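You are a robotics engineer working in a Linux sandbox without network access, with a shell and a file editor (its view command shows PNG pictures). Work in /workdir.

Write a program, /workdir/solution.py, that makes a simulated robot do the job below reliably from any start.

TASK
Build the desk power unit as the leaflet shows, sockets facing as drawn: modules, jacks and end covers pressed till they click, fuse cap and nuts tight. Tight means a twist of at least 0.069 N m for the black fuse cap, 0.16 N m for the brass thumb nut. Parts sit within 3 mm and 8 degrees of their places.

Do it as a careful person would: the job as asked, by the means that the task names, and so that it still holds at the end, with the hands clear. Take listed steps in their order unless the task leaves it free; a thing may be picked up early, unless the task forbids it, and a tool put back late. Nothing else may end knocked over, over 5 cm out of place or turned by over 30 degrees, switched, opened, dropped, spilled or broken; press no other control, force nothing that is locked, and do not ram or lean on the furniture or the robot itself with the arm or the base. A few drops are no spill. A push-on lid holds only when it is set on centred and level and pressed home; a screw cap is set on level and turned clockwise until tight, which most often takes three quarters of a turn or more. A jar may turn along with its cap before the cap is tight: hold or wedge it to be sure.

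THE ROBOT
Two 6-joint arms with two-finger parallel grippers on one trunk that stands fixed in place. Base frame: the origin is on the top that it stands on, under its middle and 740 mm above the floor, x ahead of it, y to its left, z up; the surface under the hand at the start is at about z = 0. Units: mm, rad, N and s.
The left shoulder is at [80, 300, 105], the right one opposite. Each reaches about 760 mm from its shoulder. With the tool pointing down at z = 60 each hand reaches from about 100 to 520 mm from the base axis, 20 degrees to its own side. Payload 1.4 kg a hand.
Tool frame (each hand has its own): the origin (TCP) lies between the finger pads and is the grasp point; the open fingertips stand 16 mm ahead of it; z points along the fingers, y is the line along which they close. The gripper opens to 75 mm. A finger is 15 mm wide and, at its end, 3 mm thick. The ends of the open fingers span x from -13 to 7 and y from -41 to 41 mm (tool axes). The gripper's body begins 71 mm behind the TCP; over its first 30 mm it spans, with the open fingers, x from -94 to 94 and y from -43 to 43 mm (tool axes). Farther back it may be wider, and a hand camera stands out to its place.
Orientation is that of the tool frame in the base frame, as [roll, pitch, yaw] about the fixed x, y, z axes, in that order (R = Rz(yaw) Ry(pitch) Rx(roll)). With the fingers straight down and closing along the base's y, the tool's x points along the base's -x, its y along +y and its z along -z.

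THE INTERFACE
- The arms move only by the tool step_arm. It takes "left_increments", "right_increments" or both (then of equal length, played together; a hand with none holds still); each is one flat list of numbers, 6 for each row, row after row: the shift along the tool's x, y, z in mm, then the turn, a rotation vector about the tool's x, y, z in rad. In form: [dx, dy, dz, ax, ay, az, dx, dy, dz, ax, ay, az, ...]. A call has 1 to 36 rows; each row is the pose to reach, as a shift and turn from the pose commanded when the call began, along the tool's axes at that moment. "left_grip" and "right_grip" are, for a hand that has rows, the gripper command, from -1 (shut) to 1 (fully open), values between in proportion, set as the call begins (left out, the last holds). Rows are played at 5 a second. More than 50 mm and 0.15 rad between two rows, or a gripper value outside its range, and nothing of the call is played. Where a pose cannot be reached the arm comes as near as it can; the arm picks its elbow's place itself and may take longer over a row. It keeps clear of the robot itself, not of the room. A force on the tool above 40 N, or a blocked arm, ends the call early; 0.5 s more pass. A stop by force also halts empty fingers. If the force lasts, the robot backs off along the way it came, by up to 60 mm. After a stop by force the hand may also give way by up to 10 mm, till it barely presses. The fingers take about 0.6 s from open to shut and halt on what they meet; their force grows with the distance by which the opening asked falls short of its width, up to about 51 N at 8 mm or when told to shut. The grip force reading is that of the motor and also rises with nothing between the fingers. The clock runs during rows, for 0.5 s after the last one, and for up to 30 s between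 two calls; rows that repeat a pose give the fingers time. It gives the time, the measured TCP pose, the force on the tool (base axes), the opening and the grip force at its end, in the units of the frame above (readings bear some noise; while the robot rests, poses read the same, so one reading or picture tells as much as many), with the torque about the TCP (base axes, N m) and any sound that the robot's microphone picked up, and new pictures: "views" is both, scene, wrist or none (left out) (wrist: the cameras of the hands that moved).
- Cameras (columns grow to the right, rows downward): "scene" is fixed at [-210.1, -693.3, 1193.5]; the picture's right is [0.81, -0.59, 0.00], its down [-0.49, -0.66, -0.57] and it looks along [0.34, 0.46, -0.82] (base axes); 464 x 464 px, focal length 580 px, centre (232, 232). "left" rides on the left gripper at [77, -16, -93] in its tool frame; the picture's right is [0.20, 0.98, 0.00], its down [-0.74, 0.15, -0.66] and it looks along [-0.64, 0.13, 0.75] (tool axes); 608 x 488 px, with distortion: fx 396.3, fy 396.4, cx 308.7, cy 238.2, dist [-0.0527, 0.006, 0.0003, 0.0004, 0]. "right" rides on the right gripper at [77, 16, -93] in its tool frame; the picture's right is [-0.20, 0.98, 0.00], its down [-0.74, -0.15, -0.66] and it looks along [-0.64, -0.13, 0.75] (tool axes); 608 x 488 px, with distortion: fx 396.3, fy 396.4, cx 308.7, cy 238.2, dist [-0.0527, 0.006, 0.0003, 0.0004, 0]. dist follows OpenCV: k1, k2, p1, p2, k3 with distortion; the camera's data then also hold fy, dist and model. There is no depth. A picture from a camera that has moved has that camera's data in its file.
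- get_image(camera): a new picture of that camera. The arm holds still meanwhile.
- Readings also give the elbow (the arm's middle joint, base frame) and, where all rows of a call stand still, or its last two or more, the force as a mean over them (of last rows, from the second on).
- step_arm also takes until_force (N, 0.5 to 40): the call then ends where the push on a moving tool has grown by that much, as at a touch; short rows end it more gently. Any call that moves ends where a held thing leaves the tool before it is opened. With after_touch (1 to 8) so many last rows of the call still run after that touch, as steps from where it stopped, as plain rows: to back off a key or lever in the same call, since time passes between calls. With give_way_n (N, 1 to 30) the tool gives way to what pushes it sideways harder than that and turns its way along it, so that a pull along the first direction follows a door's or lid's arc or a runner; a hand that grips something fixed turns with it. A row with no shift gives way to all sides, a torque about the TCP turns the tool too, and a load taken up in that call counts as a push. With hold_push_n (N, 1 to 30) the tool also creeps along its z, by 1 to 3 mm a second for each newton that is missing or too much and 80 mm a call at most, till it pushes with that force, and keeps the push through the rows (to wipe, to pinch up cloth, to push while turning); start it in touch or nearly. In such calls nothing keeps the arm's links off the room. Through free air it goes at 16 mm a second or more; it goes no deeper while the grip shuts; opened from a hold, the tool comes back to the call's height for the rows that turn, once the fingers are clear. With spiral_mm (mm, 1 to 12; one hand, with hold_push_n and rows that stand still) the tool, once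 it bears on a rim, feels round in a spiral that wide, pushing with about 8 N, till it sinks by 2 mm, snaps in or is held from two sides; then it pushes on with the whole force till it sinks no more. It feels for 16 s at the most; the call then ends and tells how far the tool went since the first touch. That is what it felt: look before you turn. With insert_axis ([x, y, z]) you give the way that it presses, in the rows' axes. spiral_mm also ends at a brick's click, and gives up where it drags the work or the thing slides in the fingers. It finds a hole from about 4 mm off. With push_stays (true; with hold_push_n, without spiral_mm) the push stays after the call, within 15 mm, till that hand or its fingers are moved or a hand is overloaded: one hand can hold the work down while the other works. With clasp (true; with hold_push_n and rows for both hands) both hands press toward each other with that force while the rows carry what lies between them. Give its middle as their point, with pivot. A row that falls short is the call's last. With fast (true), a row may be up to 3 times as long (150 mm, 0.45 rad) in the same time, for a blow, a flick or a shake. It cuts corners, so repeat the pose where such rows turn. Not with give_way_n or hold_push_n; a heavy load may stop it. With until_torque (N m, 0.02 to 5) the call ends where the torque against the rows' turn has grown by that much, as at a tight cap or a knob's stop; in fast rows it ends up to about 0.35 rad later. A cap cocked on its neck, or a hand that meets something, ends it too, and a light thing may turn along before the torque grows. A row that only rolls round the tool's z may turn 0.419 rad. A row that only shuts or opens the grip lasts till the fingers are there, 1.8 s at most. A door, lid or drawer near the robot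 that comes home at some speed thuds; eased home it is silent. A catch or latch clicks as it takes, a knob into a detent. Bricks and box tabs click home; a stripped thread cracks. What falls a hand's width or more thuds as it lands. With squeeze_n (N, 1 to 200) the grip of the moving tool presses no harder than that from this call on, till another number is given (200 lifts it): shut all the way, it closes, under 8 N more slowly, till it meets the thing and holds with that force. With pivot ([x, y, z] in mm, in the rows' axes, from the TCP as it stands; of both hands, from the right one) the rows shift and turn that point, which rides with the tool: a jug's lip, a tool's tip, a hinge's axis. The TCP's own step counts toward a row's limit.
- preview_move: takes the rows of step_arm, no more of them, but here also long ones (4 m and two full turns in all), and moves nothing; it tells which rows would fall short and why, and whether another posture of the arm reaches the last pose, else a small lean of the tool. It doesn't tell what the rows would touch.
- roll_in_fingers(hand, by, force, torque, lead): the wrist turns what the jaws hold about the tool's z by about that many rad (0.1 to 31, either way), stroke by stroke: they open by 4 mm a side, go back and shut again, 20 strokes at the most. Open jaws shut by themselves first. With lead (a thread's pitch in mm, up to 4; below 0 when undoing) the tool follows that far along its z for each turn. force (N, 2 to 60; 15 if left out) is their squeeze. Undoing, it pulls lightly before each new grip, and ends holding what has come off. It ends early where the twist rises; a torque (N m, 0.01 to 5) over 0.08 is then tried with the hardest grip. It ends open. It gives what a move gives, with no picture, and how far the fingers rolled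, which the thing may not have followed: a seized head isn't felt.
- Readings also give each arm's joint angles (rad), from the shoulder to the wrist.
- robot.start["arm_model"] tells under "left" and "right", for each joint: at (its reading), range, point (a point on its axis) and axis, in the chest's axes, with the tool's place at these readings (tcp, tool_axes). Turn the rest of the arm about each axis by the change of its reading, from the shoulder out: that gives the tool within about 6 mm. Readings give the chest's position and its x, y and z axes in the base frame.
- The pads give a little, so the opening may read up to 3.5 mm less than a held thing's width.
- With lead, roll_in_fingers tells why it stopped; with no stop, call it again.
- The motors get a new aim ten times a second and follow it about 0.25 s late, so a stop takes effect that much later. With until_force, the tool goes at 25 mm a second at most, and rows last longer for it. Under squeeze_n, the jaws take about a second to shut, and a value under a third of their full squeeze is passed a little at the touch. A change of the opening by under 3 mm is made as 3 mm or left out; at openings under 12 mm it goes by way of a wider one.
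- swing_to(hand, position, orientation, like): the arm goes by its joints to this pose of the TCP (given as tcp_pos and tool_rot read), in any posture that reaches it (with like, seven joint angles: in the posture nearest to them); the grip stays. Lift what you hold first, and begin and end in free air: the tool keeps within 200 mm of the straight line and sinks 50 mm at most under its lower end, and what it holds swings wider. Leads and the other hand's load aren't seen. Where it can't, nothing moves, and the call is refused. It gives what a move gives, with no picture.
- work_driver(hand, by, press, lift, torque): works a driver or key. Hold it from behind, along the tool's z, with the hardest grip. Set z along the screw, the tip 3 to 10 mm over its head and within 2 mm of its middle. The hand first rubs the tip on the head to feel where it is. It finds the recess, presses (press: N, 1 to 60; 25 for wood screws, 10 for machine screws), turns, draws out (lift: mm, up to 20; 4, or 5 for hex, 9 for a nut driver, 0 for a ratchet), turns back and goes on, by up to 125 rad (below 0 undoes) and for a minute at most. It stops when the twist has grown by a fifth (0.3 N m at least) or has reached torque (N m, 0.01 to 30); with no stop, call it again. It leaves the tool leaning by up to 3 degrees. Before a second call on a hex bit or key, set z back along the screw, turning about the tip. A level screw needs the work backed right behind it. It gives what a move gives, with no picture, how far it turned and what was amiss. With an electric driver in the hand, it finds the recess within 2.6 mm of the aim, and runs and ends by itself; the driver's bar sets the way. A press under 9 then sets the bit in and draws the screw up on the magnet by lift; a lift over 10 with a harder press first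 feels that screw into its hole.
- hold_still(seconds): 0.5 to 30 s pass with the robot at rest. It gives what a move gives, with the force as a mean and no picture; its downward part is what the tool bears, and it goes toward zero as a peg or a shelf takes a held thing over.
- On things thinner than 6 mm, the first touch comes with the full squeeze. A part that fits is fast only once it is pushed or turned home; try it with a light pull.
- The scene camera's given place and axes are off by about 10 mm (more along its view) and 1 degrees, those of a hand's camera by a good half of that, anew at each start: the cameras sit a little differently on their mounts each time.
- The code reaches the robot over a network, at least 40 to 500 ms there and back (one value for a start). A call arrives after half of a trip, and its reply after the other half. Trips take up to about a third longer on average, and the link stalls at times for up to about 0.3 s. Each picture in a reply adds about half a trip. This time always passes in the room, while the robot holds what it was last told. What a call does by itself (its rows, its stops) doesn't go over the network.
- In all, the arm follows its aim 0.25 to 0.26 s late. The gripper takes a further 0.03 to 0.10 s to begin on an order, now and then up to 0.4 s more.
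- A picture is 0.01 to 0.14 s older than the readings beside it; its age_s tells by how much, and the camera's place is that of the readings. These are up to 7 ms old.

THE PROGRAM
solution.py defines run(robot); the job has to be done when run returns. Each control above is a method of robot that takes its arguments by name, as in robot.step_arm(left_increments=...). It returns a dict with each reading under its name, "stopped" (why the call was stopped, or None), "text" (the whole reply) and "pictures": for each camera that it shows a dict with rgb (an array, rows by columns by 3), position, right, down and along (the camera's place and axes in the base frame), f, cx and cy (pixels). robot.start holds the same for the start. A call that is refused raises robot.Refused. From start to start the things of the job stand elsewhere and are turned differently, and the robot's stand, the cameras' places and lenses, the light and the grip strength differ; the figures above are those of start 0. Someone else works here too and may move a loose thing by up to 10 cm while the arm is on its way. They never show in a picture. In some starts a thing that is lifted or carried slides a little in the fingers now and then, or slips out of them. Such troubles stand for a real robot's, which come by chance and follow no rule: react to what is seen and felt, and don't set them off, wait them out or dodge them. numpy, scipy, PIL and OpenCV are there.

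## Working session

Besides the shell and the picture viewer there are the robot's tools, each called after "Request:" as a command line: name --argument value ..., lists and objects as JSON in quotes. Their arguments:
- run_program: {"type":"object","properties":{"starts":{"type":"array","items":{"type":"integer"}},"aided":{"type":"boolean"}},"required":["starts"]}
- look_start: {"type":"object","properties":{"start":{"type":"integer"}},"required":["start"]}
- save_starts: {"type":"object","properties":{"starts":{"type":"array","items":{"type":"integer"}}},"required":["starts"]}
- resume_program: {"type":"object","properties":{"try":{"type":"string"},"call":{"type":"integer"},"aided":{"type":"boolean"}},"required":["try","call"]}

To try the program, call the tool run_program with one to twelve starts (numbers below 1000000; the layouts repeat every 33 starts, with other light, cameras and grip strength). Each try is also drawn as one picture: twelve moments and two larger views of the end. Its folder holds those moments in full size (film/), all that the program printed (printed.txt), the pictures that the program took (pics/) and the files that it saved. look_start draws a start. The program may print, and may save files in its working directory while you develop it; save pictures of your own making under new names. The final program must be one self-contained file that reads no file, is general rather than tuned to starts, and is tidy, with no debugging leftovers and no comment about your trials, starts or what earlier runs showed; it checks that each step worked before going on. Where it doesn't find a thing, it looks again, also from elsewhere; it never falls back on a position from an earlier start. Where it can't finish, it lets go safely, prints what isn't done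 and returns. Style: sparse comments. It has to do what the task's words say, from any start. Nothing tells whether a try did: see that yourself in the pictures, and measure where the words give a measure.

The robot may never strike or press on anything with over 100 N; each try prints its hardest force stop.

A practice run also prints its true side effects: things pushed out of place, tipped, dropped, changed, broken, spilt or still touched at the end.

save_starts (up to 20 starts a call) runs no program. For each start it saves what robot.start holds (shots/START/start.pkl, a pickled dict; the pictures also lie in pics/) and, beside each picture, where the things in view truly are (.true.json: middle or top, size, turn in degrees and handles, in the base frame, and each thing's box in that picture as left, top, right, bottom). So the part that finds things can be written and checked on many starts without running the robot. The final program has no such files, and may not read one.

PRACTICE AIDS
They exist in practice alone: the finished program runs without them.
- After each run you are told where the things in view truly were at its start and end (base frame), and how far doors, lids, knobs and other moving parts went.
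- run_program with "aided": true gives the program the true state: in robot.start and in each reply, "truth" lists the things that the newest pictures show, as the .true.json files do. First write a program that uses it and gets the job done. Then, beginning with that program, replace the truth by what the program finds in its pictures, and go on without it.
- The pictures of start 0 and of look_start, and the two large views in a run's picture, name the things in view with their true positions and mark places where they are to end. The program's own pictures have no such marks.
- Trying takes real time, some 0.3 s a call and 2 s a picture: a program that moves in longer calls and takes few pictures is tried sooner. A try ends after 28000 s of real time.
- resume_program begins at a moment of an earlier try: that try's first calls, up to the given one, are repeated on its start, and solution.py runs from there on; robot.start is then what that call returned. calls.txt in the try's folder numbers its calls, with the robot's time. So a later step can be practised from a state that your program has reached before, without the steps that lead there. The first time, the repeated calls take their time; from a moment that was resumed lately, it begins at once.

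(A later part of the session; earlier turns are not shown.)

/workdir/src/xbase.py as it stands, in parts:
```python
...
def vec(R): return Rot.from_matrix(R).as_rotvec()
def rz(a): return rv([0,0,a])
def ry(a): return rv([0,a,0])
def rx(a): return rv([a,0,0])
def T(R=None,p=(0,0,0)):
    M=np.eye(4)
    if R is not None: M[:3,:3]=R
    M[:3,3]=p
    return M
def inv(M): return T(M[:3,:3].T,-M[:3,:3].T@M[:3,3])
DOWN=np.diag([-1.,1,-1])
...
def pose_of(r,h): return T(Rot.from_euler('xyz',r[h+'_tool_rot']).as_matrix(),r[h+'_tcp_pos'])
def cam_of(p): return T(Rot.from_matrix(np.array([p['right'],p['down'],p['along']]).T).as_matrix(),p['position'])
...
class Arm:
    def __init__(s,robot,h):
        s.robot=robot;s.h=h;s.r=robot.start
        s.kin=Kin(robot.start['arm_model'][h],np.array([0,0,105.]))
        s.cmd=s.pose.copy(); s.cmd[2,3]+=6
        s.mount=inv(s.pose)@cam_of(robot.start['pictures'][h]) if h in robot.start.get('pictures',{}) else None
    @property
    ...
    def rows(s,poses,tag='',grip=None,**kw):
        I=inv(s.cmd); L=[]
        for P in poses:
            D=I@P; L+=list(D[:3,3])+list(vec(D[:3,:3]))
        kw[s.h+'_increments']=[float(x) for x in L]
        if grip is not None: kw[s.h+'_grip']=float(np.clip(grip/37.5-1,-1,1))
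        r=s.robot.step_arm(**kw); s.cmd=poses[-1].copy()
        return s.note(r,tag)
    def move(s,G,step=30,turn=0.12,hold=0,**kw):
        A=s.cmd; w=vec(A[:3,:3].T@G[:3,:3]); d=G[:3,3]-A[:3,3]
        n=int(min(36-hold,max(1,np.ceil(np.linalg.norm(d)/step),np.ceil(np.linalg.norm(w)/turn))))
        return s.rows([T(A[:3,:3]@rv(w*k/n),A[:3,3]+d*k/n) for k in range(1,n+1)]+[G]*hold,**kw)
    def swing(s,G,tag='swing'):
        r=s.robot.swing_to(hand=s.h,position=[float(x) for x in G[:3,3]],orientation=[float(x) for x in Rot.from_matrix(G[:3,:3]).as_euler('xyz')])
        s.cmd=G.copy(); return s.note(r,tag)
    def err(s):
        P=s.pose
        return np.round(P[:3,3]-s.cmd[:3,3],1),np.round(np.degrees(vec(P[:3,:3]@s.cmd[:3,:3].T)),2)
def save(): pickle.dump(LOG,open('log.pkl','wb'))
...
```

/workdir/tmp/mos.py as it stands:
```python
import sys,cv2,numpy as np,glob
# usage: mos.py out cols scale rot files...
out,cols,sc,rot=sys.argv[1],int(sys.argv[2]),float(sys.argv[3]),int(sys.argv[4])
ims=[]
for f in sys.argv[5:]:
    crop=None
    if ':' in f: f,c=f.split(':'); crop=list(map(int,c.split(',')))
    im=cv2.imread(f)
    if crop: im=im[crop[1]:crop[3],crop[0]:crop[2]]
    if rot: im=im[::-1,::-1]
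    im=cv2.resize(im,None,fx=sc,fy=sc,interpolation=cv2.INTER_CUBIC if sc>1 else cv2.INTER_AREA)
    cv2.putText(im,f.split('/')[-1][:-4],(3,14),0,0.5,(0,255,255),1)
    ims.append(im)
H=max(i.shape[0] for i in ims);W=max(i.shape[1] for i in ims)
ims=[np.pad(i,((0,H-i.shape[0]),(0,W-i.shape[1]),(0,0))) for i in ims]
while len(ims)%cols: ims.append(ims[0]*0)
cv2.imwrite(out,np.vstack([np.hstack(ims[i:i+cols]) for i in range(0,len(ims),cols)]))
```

```bash
cd /workdir; d=$(ls -d runs/* | tail -1); cut -c1-200 $d/printed.txt; ls $d/pics/*.png
```

```text
left [651.824 128.    234.5  ] 0.004405189338081256
None (array([-2.2,  2.1, -6.1]), array([-0.1 ,  0.29,  0.02])) 3.0
left [609.324 128.    160.89 ] 0.0006732067585947433
None (array([3.3, 1.1, 1.9]), array([-0.09, -1.6 , -0.09])) 4.5
left [571.824 128.     95.94 ] 0.03687236945609532
None (array([ 4. , -0.3, -0.4]), array([-0.06, -1.39,  0.14])) 6.1
left [571.824  23.     95.94 ] 0.017402488048489984
None (array([ 0.3,  0.7, -5.1]), array([ 0.1 , -0.32,  0.07])) 7.8
left [609.324  23.    160.89 ] 0.0005503970256666716
None (array([-0.3, -1.4, -7.2]), array([-0.18,  0.31,  0.04])) 9.3
left [651.824  23.    234.5  ] 16.736614190450382
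None (array([-0. ,  0.7, -2.3]), array([-0.2 , -0.24,  0.23])) 10.9
right [ 651.824 -197.     234.5  ] 0.005300552425930204
None (array([-1.8,  0.2, -6.5]), array([0.12, 0.18, 0.03])) 17.1
right [ 609.324 -197.     160.89 ] 0.001967291265355516
None (array([5.7, 2. , 3.3]), array([ 1.13, -2.31, -0.17])) 18.6
right [ 571.824 -197.      95.94 ] 0.00012802517677608813
None (array([-0.3, -1. , -5.5]), array([ 0.06, -0.13,  0.05])) 20.1
right [571.824 -92.     95.94 ] 0.03219139314922654
None (array([ 0.1, -0.3, -5.1]), array([-0.07,  0.09, -0.21])) 21.9
right [609.324 -92.    160.89 ] 0.0006541574230770637
None (array([-0.8,  0.9, -6.6]), array([ 0.27,  0.43, -0.18])) 23.4
right [651.824 -92.    234.5  ] 0.012548094425885321
None (array([-0.1,  0. , -4.1]), array([ 0.16, -0.09, -0.26])) 24.9
(array([ 0.45193196, -0.29549649,  2.24258073,  0.33431625,  0.70484912,
       -0.58026407]), np.float64(0.0005557971197515302))
(array([ 0.45193196, -0.29549649,  2.24258073,  0.33431625,  0.70484912,
       -0.58026407]), np.float64(0.0005557971197515302))
(array([ 0.45193196, -0.29549649,  2.24258073,  0.33431625,  0.70484912,
       -0.58026407]), np.float64(0.0005557971197515302))
(array([ 0.45193196, -0.29549649,  2.24258073,  0.33431625,  0.70484912,
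       -0.58026407]), np.float64(0.0005557971197515302))
(array([ 0.45193196, -0.29549649,  2.24258073,  0.33431625,  0.70484912,
       -0.58026407]), np.float64(0.0005557971197515302))
runs/005_start0/pics/000_left.png
runs/005_start0/pics/000_right.png
runs/005_start0/pics/000_scene.png
runs/005_start0/pics/001_left.png
runs/005_start0/pics/002_left.png
runs/005_start0/pics/003_left.png
runs/005_start0/pics/005_left.png
runs/005_start0/pics/006_left.png
runs/005_start0/pics/007_left.png
runs/005_start0/pics/010_right.png
runs/005_start0/pics/011_right.png
runs/005_start0/pics/012_right.png
runs/005_start0/pics/014_right.png
runs/005_start0/pics/015_right.png
runs/005_start0/pics/016_right.png
runs/005_start0/pics/019_scene.png
runs/005_start0/pics/020_scene.png
runs/005_start0/pics/021_scene.png
runs/005_start0/pics/022_scene.png
runs/005_start0/pics/023_scene.png
runs/005_start0/pics/025_scene.png
runs/005_start0/pics/027_scene.png
runs/005_start0/pics/029_scene.png
runs/005_start0/pics/034_left.png
runs/005_start0/pics/036_left.png
runs/005_start0/pics/039_left.png
runs/005_start0/pics/041_left.png
runs/005_start0/pics/043_left.png
```

```bash
cd /workdir && P=runs/005_start0/pics; C=:100,0,508,300; python3 tmp/mos.py tmp/m.png 4 1.2 1 $P/001_left.png$C $P/007_left.png$C $P/016_right.png$C $P/010_right.png$C $P/002_left.png$C $P/006_left.png$C $P/015_right.png$C $P/011_right.png$C $P/003_left.png$C $P/005_left.png$C $P/014_right.png$C $P/012_right.png$C;  python3 tmp/mos.py tmp/m2.png 3 1 1 $P/034_left.png $P/036_left.png $P/039_left.png $P/041_left.png $P/043_left.png $P/027_scene.png
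```

```text
(no output)
```

View /workdir/tmp/m.png

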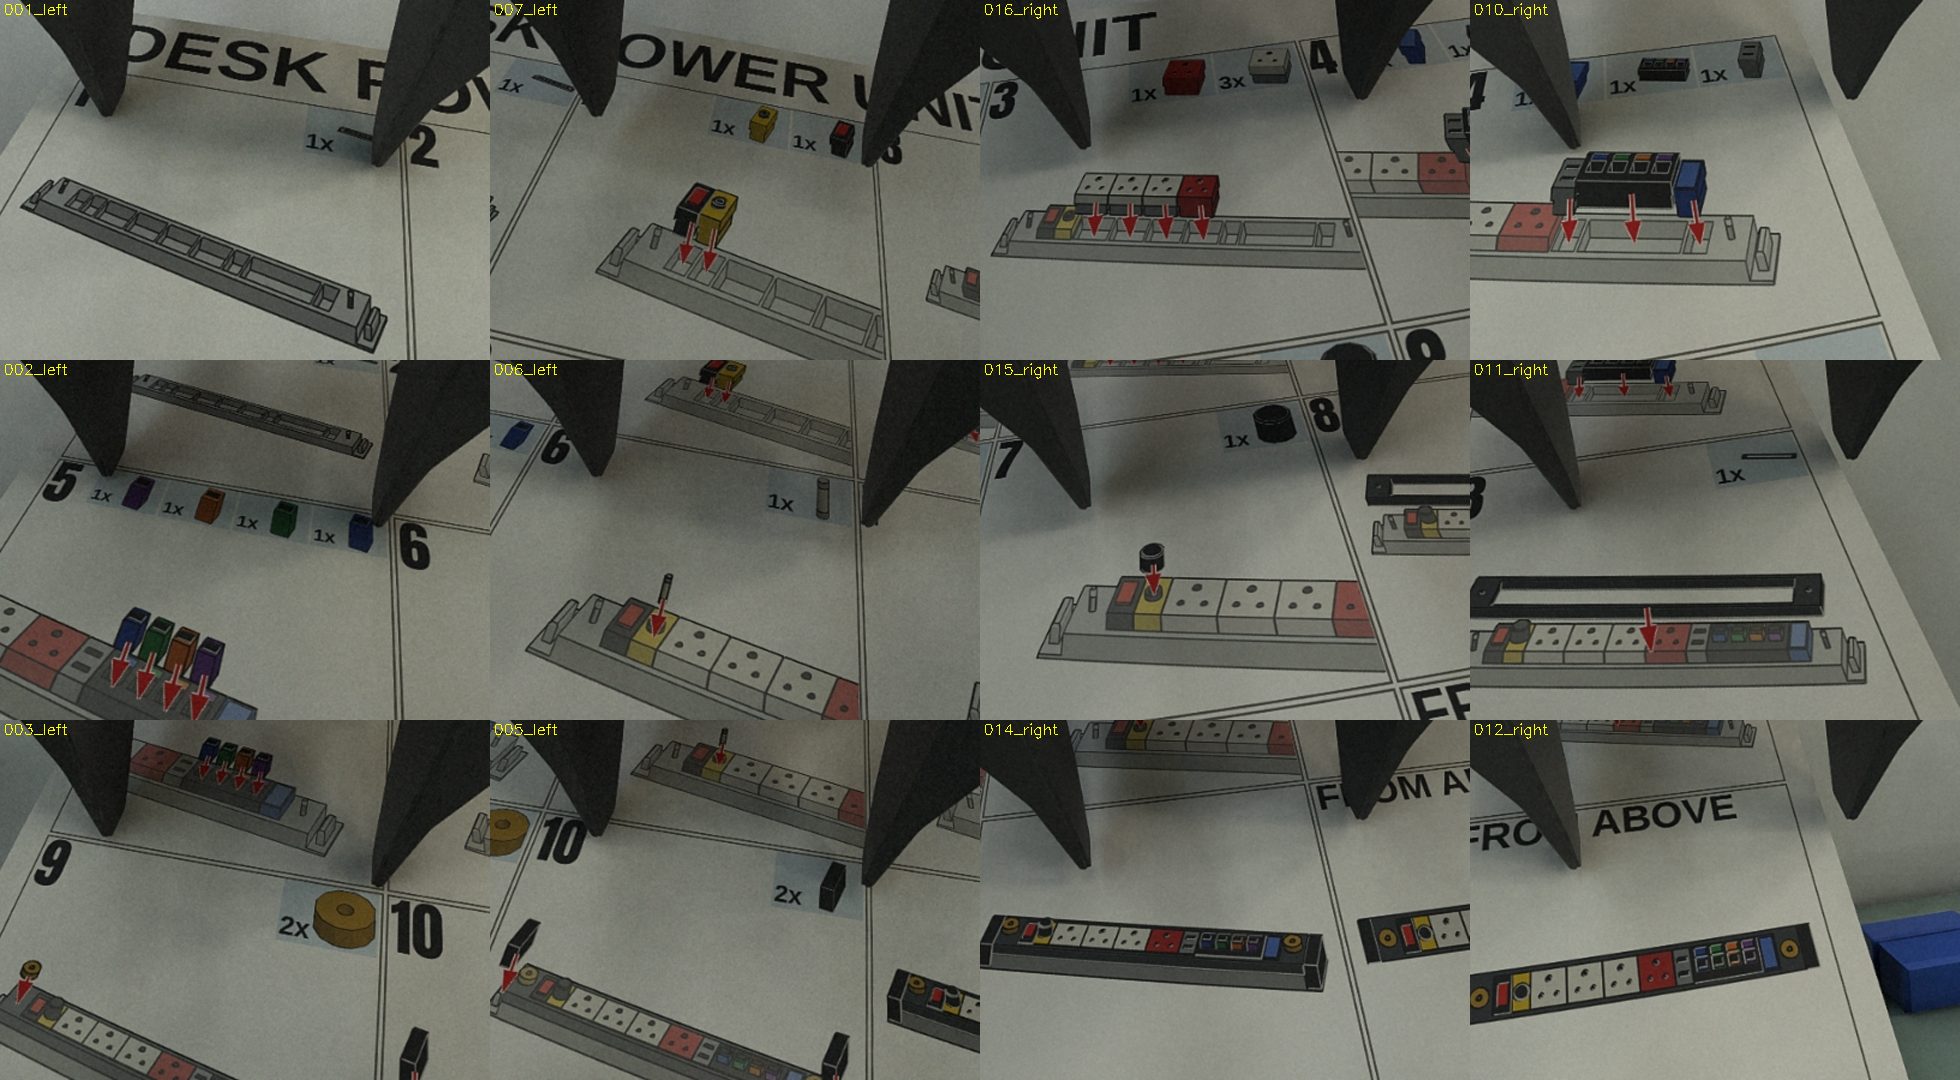

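View /workdir/tmp/m2.png

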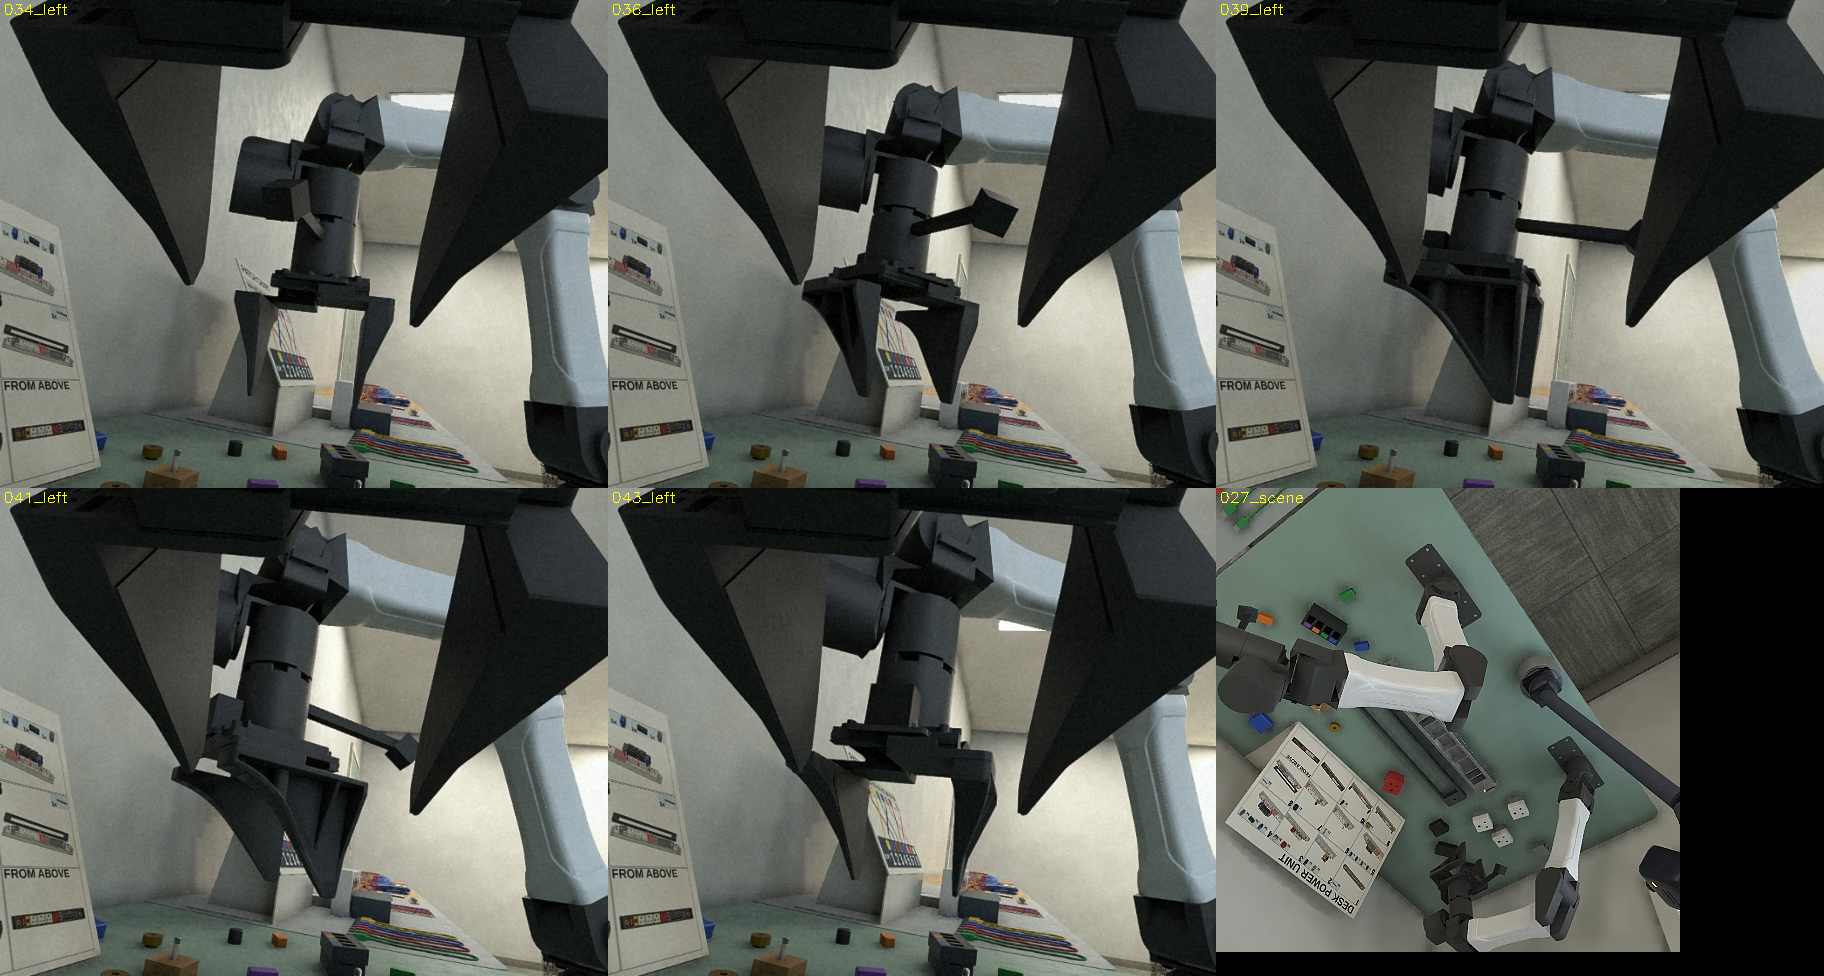

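```bash
cd /workdir
cat > tmp/v.py <<'E'
import pickle,sys,cv2,numpy as np,json
ims=[]
for s in range(0,30):
    d=pickle.load(open(f'shots/{s}/start.pkl','rb'))
    im=d['pictures']['left' if s%2 else 'right']['rgb'][::-1,::-1,::-1]
    im=cv2.resize(im,None,fx=.5,fy=.5,interpolation=cv2.INTER_AREA)
    cv2.putText(im,str(s),(5,235),0,0.6,(0,255,255),1)
    ims.append(im)
    p=d['pictures']['left']
    print(s,d['left_tcp_pos'],d['right_tcp_pos'],d['right_tool_rot'],p['f'],p['cx'],p['cy'],p['dist'],p['rgb'].shape, d['pictures']['right']['f'])
cv2.imwrite('tmp/m.png',np.vstack([np.hstack(ims[r*6:r*6+6]) for r in range(5)]))
E
python3 tmp/v.py
```

```text
0 [397.4, 297.9, 131.5] [398.8, -298.1, 130.9] [3.14, 0.004, 3.14] 396.3 308.7 238.2 [-0.0527  0.006   0.0003  0.0004  0.    ] (488, 608, 3) 396.3
1 [398.7, 297.5, 132.4] [399.4, -298.6, 130.3] [3.14, 0.007, 3.138] 396.3 308.7 238.2 [-0.0527  0.006   0.0003  0.0004  0.    ] (488, 608, 3) 396.3
2 [398.3, 297.9, 131.3] [398.9, -297.8, 130.6] [3.14, 0.005, 3.14] 396.3 308.7 238.2 [-0.0527  0.006   0.0003  0.0004  0.    ] (488, 608, 3) 396.3
3 [398.1, 298.1, 131.2] [397.5, -298.0, 130.8] [3.138, -0.002, 3.14] 396.3 308.7 238.2 [-0.0527  0.006   0.0003  0.0004  0.    ] (488, 608, 3) 396.3
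4 [396.8, 298.2, 131.5] [398.1, -297.8, 130.9] [3.138, 0.001, 3.14] 396.3 308.7 238.2 [-0.0527  0.006   0.0003  0.0004  0.    ] (488, 608, 3) 396.3
5 [398.2, 298.1, 132.7] [397.1, -298.1, 131.7] [3.138, -0.003, 3.14] 396.3 308.7 238.2 [-0.0527  0.006   0.0003  0.0004  0.    ] (488, 608, 3) 396.3
6 [398.5, 297.8, 131.9] [397.5, -298.1, 131.3] [3.14, 0.0, 3.138] 396.3 308.7 238.2 [-0.0527  0.006   0.0003  0.0004  0.    ] (488, 608, 3) 396.3
7 [397.0, 298.1, 132.5] [186.4, -528.8, 130.9] [-3.133, -0.002, 3.14] 396.3 308.7 238.2 [-0.0527  0.006   0.0003  0.0004  0.    ] (488, 608, 3) 396.3
8 [398.1, 297.9, 131.5] [398.5, -297.9, 130.7] [3.138, 0.002, 3.138] 396.3 308.7 238.2 [-0.0527  0.006   0.0003  0.0004  0.    ] (488, 608, 3) 396.3
9 [397.8, 298.0, 135.1] [398.3, -298.0, 130.8] [3.138, 0.002, 3.138] 396.3 308.7 238.2 [-0.0527  0.006   0.0003  0.0004  0.    ] (488, 608, 3) 396.3
10 [398.4, 297.4, 132.7] [398.4, -298.0, 130.9] [3.139, 0.002, 3.14] 396.3 308.7 238.2 [-0.0527  0.006   0.0003  0.0004  0.    ] (488, 608, 3) 396.3
11 [203.8, 519.7, 130.7] [398.4, -297.9, 131.0] [3.138, 0.002, 3.14] 396.3 308.7 238.2 [-0.0527  0.006   0.0003  0.0004  0.    ] (488, 608, 3) 396.3
12 [398.9, 298.3, 123.6] [397.9, -297.6, 130.8] [3.138, 0.0, -3.141] 396.3 308.7 238.2 [-0.0527  0.006   0.0003  0.0004  0.    ] (488, 608, 3) 396.3
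13 [398.9, 297.7, 121.5] [397.9, -298.3, 130.8] [3.14, -0.002, 3.138] 396.3 308.7 238.2 [-0.0527  0.006   0.0003  0.0004  0.    ] (488, 608, 3) 396.3
14 [398.8, 297.8, 122.9] [399.0, -298.3, 130.8] [3.14, 0.005, 3.138] 396.3 308.7 238.2 [-0.0527  0.006   0.0003  0.0004  0.    ] (488, 608, 3) 396.3
15 [397.0, 297.7, 132.0] [400.0, -298.0, 130.4] [3.138, 0.007, 3.14] 396.3 308.7 238.2 [-0.0527  0.006   0.0003  0.0004  0.    ] (488, 608, 3) 396.3
16 [158.4, 540.0, 132.6] [398.8, -298.2, 130.8] [3.14, 0.004, 3.138] 396.3 308.7 238.2 [-0.0527  0.006   0.0003  0.0004  0.    ] (488, 608, 3) 396.3
17 [397.1, 297.9, 134.6] [397.0, -298.1, 131.9] [3.14, -0.002, 3.14] 396.3 308.7 238.2 [-0.0527  0.006   0.0003  0.0004  0.    ] (488, 608, 3) 396.3
18 [397.0, 297.8, 131.8] [398.1, -298.1, 130.8] [3.14, 0.002, 3.138] 396.3 308.7 238.2 [-0.0527  0.006   0.0003  0.0004  0.    ] (488, 608, 3) 396.3
19 [399.6, 297.9, 116.1] [398.7, -297.7, 130.8] [3.14, 0.004, 3.14] 396.3 308.7 238.2 [-0.0527  0.006   0.0003  0.0004  0.    ] (488, 608, 3) 396.3
20 [227.4, 504.0, 133.8] [398.7, -298.2, 130.6] [3.138, 0.004, -3.14] 396.3 308.7 238.2 [-0.0527  0.006   0.0003  0.0004  0.    ] (488, 608, 3) 396.3
21 [399.0, 297.8, 131.9] [397.6, -297.8, 131.0] [3.138, -0.002, -3.141] 396.3 308.7 238.2 [-0.0527  0.006   0.0003  0.0004  0.    ] (488, 608, 3) 396.3
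22 [398.5, 297.9, 131.4] [398.2, -298.6, 130.9] [3.14, 0.0, 3.138] 396.3 308.7 238.2 [-0.0527  0.006   0.0003  0.0004  0.    ] (488, 608, 3) 396.3
23 [398.4, 297.8, 131.3] [398.1, -297.6, 131.0] [3.138, 0.0, -3.142] 396.3 308.7 238.2 [-0.0527  0.006   0.0003  0.0004  0.    ] (488, 608, 3) 396.3
24 [398.6, 298.0, 131.2] [399.0, -298.0, 130.8] [3.14, 0.004, 3.136] 396.3 308.7 238.2 [-0.0527  0.006   0.0003  0.0004  0.    ] (488, 608, 3) 396.3
25 [397.8, 297.8, 134.4] [398.8, -298.1, 131.0] [3.138, 0.003, 3.138] 396.3 308.7 238.2 [-0.0527  0.006   0.0003  0.0004  0.    ] (488, 608, 3) 396.3
26 [397.2, 297.7, 131.2] [399.8, -297.9, 130.5] [3.14, 0.007, 3.138] 396.3 308.7 238.2 [-0.0527  0.006   0.0003  0.0004  0.    ] (488, 608, 3) 396.3
27 [397.6, 297.9, 128.8] [399.4, -297.8, 130.6] [3.138, 0.007, 3.14] 396.3 308.7 238.2 [-0.0527  0.006   0.0003  0.0004  0.    ] (488, 608, 3) 396.3
28 [398.1, 297.5, 133.9] [399.0, -297.8, 130.7] [3.138, 0.004, 3.14] 396.3 308.7 238.2 [-0.0527  0.006   0.0003  0.0004  0.    ] (488, 608, 3) 396.3
29 [397.4, 297.7, 132.2] [397.9, -298.1, 130.7] [3.138, 0.0, 3.138] 396.3 308.7 238.2 [-0.0527  0.006   0.0003  0.0004  0.    ] (488, 608, 3) 396.3
```

View /workdir/tmp/m.png

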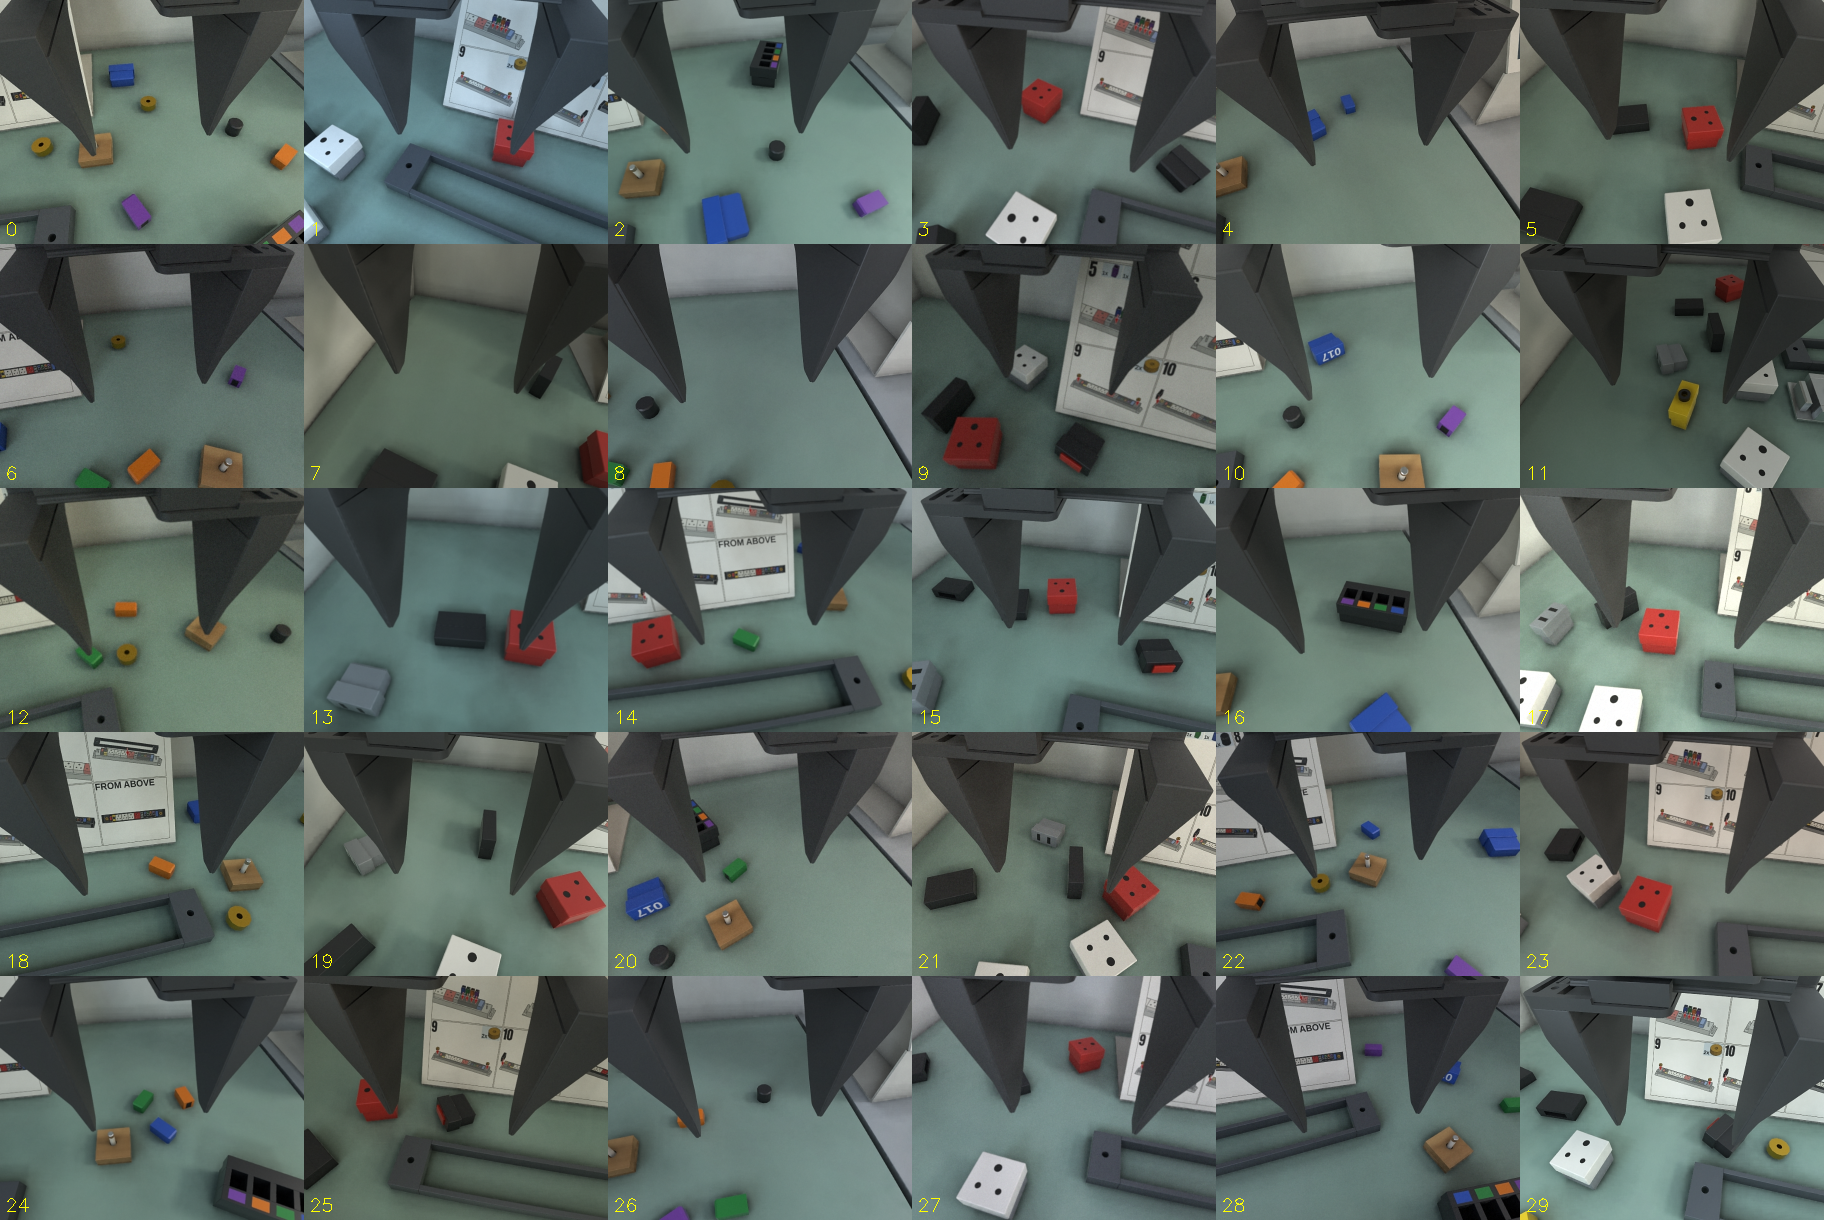

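```bash
cd /workdir && cat > tmp/v.py <<'E'
import sys; sys.path.insert(0,'src')
from xbase import *
import json
np.set_printoptions(precision=2,suppress=True,linewidth=200)
M=[]
for s in range(35):
    d=pickle.load(open(f'shots/{s}/start.pkl','rb'))
    for h in('left',):
        m=inv(pose_of(d,h))@cam_of(d['pictures'][h]); M.append(np.r_[m[:3,3],m[:3,2],m[:3,0]])
M=np.array(M);print(M.min(0),M.max(0),M[0],M[33],sep='\n')
W=420;H=300
ims=[]
col=dict(white=(255,255,255),red=(0,0,255),black=(0,0,0),blue=(255,0,0),green=(0,160,0),orange=(0,128,255),purple=(200,0,160),yellow=(0,255,255),grey=(90,90,90),brass=(0,160,200),cartridge=(60,100,160),fascia=(60,60,60))
for s in range(33):
    im=np.full((H,W*4//3,3),170,np.uint8); k=.38
    px=lambda p:(int(280-p[1]*k),int(H-30-p[0]*k))
    for y in(300,-300):
        cv2.circle(im,px((60,y)),int(40*k),(0,0,0),1);cv2.circle(im,px((60,y)),int(465*k),(120,120,120),1)
    cv2.circle(im,px((13,0)),int(45*k),(0,0,0),1)
    for o in json.load(open(f'shots/{s}/pics/000_scene.true.json'))['things']:
        sz=o['size'];a,b=(sz[0],sz[1]) if o['tilt']==0 else (sz[2],sz[1])
        P=np.array([[a,b,0],[a,-b,0],[-a,-b,0],[-a,b,0]])/2@rz(np.radians(o['yaw'])).T+o['centre']
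        cv2.fillPoly(im,[np.array([px(p) for p in P])],col[o['name'].split()[0]])
    cv2.putText(im,str(s),(5,20),0,.7,(0,0,0),2);im[0]=0;im[:,0]=0
    ims.append(im)
ims+= [im*0]*3
g=np.vstack([np.hstack(ims[r*5:r*5+5]) for r in range(7)])
cv2.imwrite('tmp/m.png',cv2.resize(g,None,fx=.68,fy=.68,interpolation=cv2.INTER_AREA))
E
python3 tmp/v.py
```

```text
[ 72.85 -17.25 -93.94  -0.64   0.13   0.75   0.2    0.98  -0.  ]
[ 78.51 -15.22 -88.42  -0.64   0.14   0.76   0.21   0.98   0.  ]
[ 78.31 -16.13 -93.82  -0.64   0.13   0.75   0.2    0.98   0.  ]
[ 78.51 -16.52 -93.92  -0.64   0.13   0.75   0.2    0.98   0.  ]
```

View /workdir/tmp/m.png

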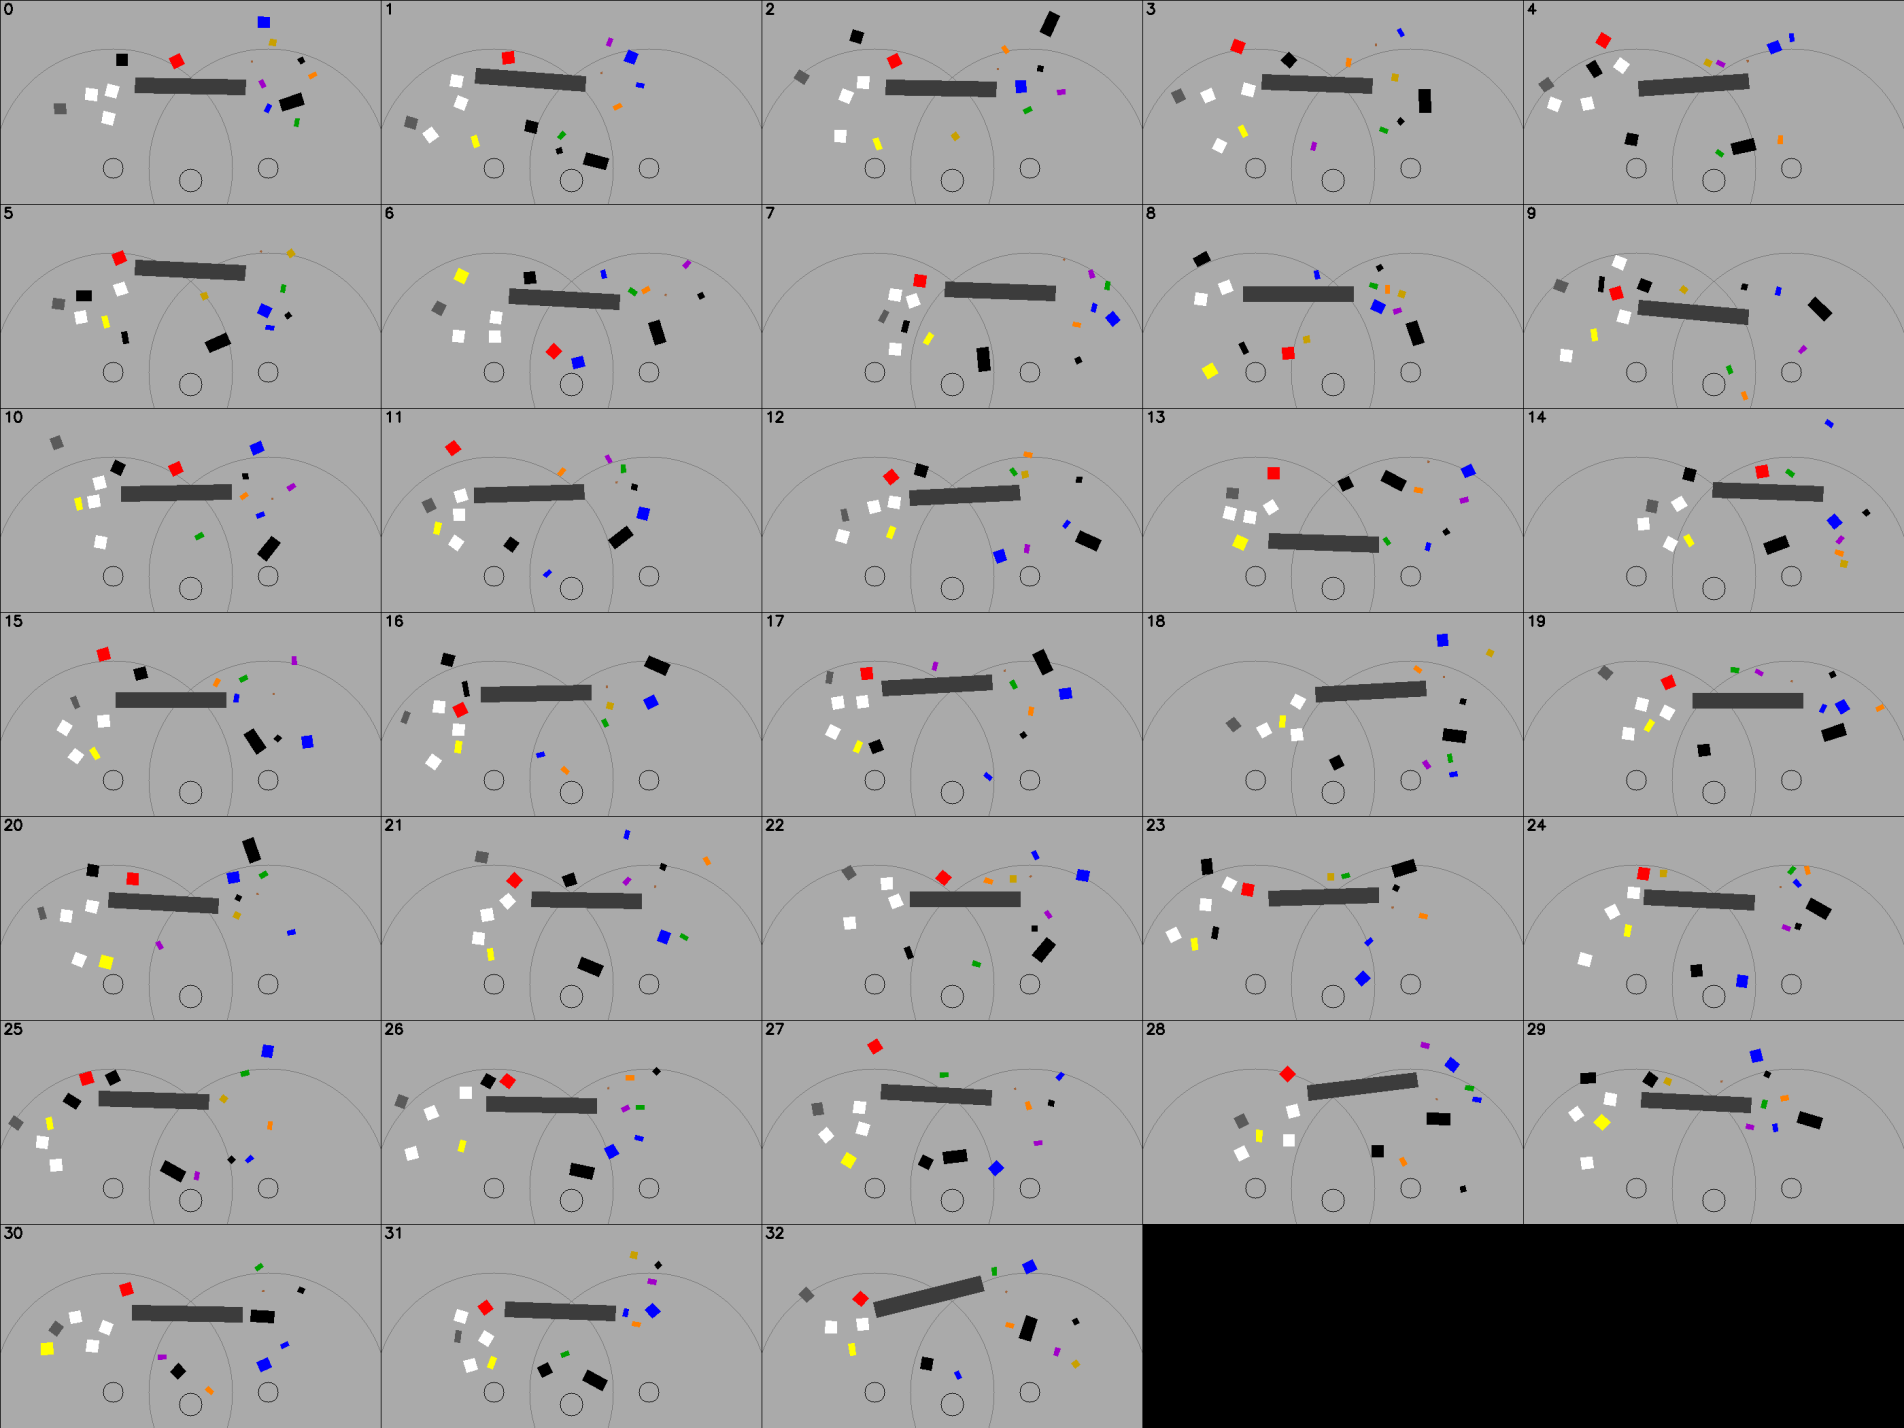

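```bash
cd /workdir && cat > src/xbase2.py <<'E'
BASE={'left':np.array([60.,300,105]),'right':np.array([60.,-300,105])}
L0,L1,L2,L3,BEND=20.,264.,252.24,74.,0.2402
TOOL=np.array([44.,0,166.3])
LIM=np.array([[-2.58,2.58],[-1.536,2.059],[.035,3.054],[-1.536,1.536],[-1.536,1.536],[-2.059,2.059]])
def fk(h,a):
    th=a[1]+a[2]+a[3]-np.pi
    r=L0+L1*np.sin(a[1])+L2*np.sin(a[1]+a[2]-BEND)-L3*np.sin(th)
    z=L1*np.cos(a[1])+L2*np.cos(a[1]+a[2]-BEND)-L3*np.cos(th)
    R=rz(a[0])@ry(th)@rx(a[4])@rz(a[5])@DOWN
    return T(R,BASE[h]+[r*np.cos(a[0]),r*np.sin(a[0]),z]+R@TOOL)
def ik(h,G):
    R=G[:3,:3];W=G[:3,3]-R@TOOL-BASE[h]
    a1=np.arctan2(W[1],W[0]);M=rz(-a1)@R@DOWN
    th=np.arctan2(M[0,2],M[2,2]);a5=-np.arcsin(M[1,2]);a6=np.arctan2(M[1,0],M[1,1])
    r=np.hypot(W[0],W[1])-L0+L3*np.sin(th);z=W[2]+L3*np.cos(th)
    c=(r*r+z*z-L1*L1-L2*L2)/(2*L1*L2)
    e=np.arccos(np.clip(c,-1,1))
    a2=np.arctan2(r,z)-np.arctan2(L2*np.sin(e),L1+L2*np.cos(e))
    a=np.array([a1,a2,e+BEND,th+np.pi-a2-e-BEND,a5,a6])
    return a,min((a-LIM[:,0]).min(),(LIM[:,1]-a).min(),e-.2)
def jmove(a,q,hold=0,**kw):
    q0=ik(a.h,a.cmd)[0]
    for n in range(1,200):
        P=[fk(a.h,q0+(q-q0)*k/n) for k in range(n+1)]
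        if all(np.linalg.norm(x[:3,3]-y[:3,3])<45 and np.linalg.norm(vec(x[:3,:3].T@y[:3,:3]))<.14 for x,y in zip(P,P[1:])): break
    P=P[1:]+[P[-1]]*hold
    while len(P)>36: a.rows(P[:30]);P=P[30:]
    return a.rows(P,**kw)
E
cat > src/x1.py <<'E'

def run(robot):
    np.set_printoptions(precision=1,suppress=True,linewidth=200)
    A={h:Arm(robot,h) for h in('left','right')}
    rng=np.random.default_rng(0)
    try:
        for h,s in(('left',1),('right',-1)):
            a=A[h]
            a.swing(T(DOWN,[330,300*s,120]))
            print('swing',(ik(h,a.pose)[0]-ik(h,a.cmd)[0])*1000)
            q=ik(h,T(DOWN,[330,200*s,100]))[0]
            def go(q,tag,**kw):
                t=time.time();r=jmove(a,q,tag=tag,**kw)
                print(tag,(ik(h,a.pose)[0]-ik(h,a.cmd)[0])*1000,a.err()[0],r[h+'_wrist_force'],r['time_s'],round(time.time()-t,2))
            go(q,'q')
            for k in (.08,0,-.08,0): go(q+k,f'all{k}')
            go(q,'rest');go(q,'rest',hold=10)
            for k in list(range(-4,-44,-4))+list(range(-36,4,4)): go(q+k/1000,f'small{k}')
            a.move(T(DOWN,[330,300*s,120]))
        a=A['right']
        a.move(T(rz(-1.4)@DOWN,[130,-520,45]))
        for g in (75,60,45,30,15,0):
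            r=a.move(a.cmd,hold=5,grip=g,views='wrist',tag=f'grip{g}');print(r['right_finger_gap'],r['right_gripper_force'])
        print(r['text'])
        print({k:v for k,v in robot.preview_move(right_increments=[0,0,0,0,0,0]).items()})
    finally: save()
E
cat src/xbase.py src/xbase2.py src/x1.py > solution.py
```

```text
(no output)
```

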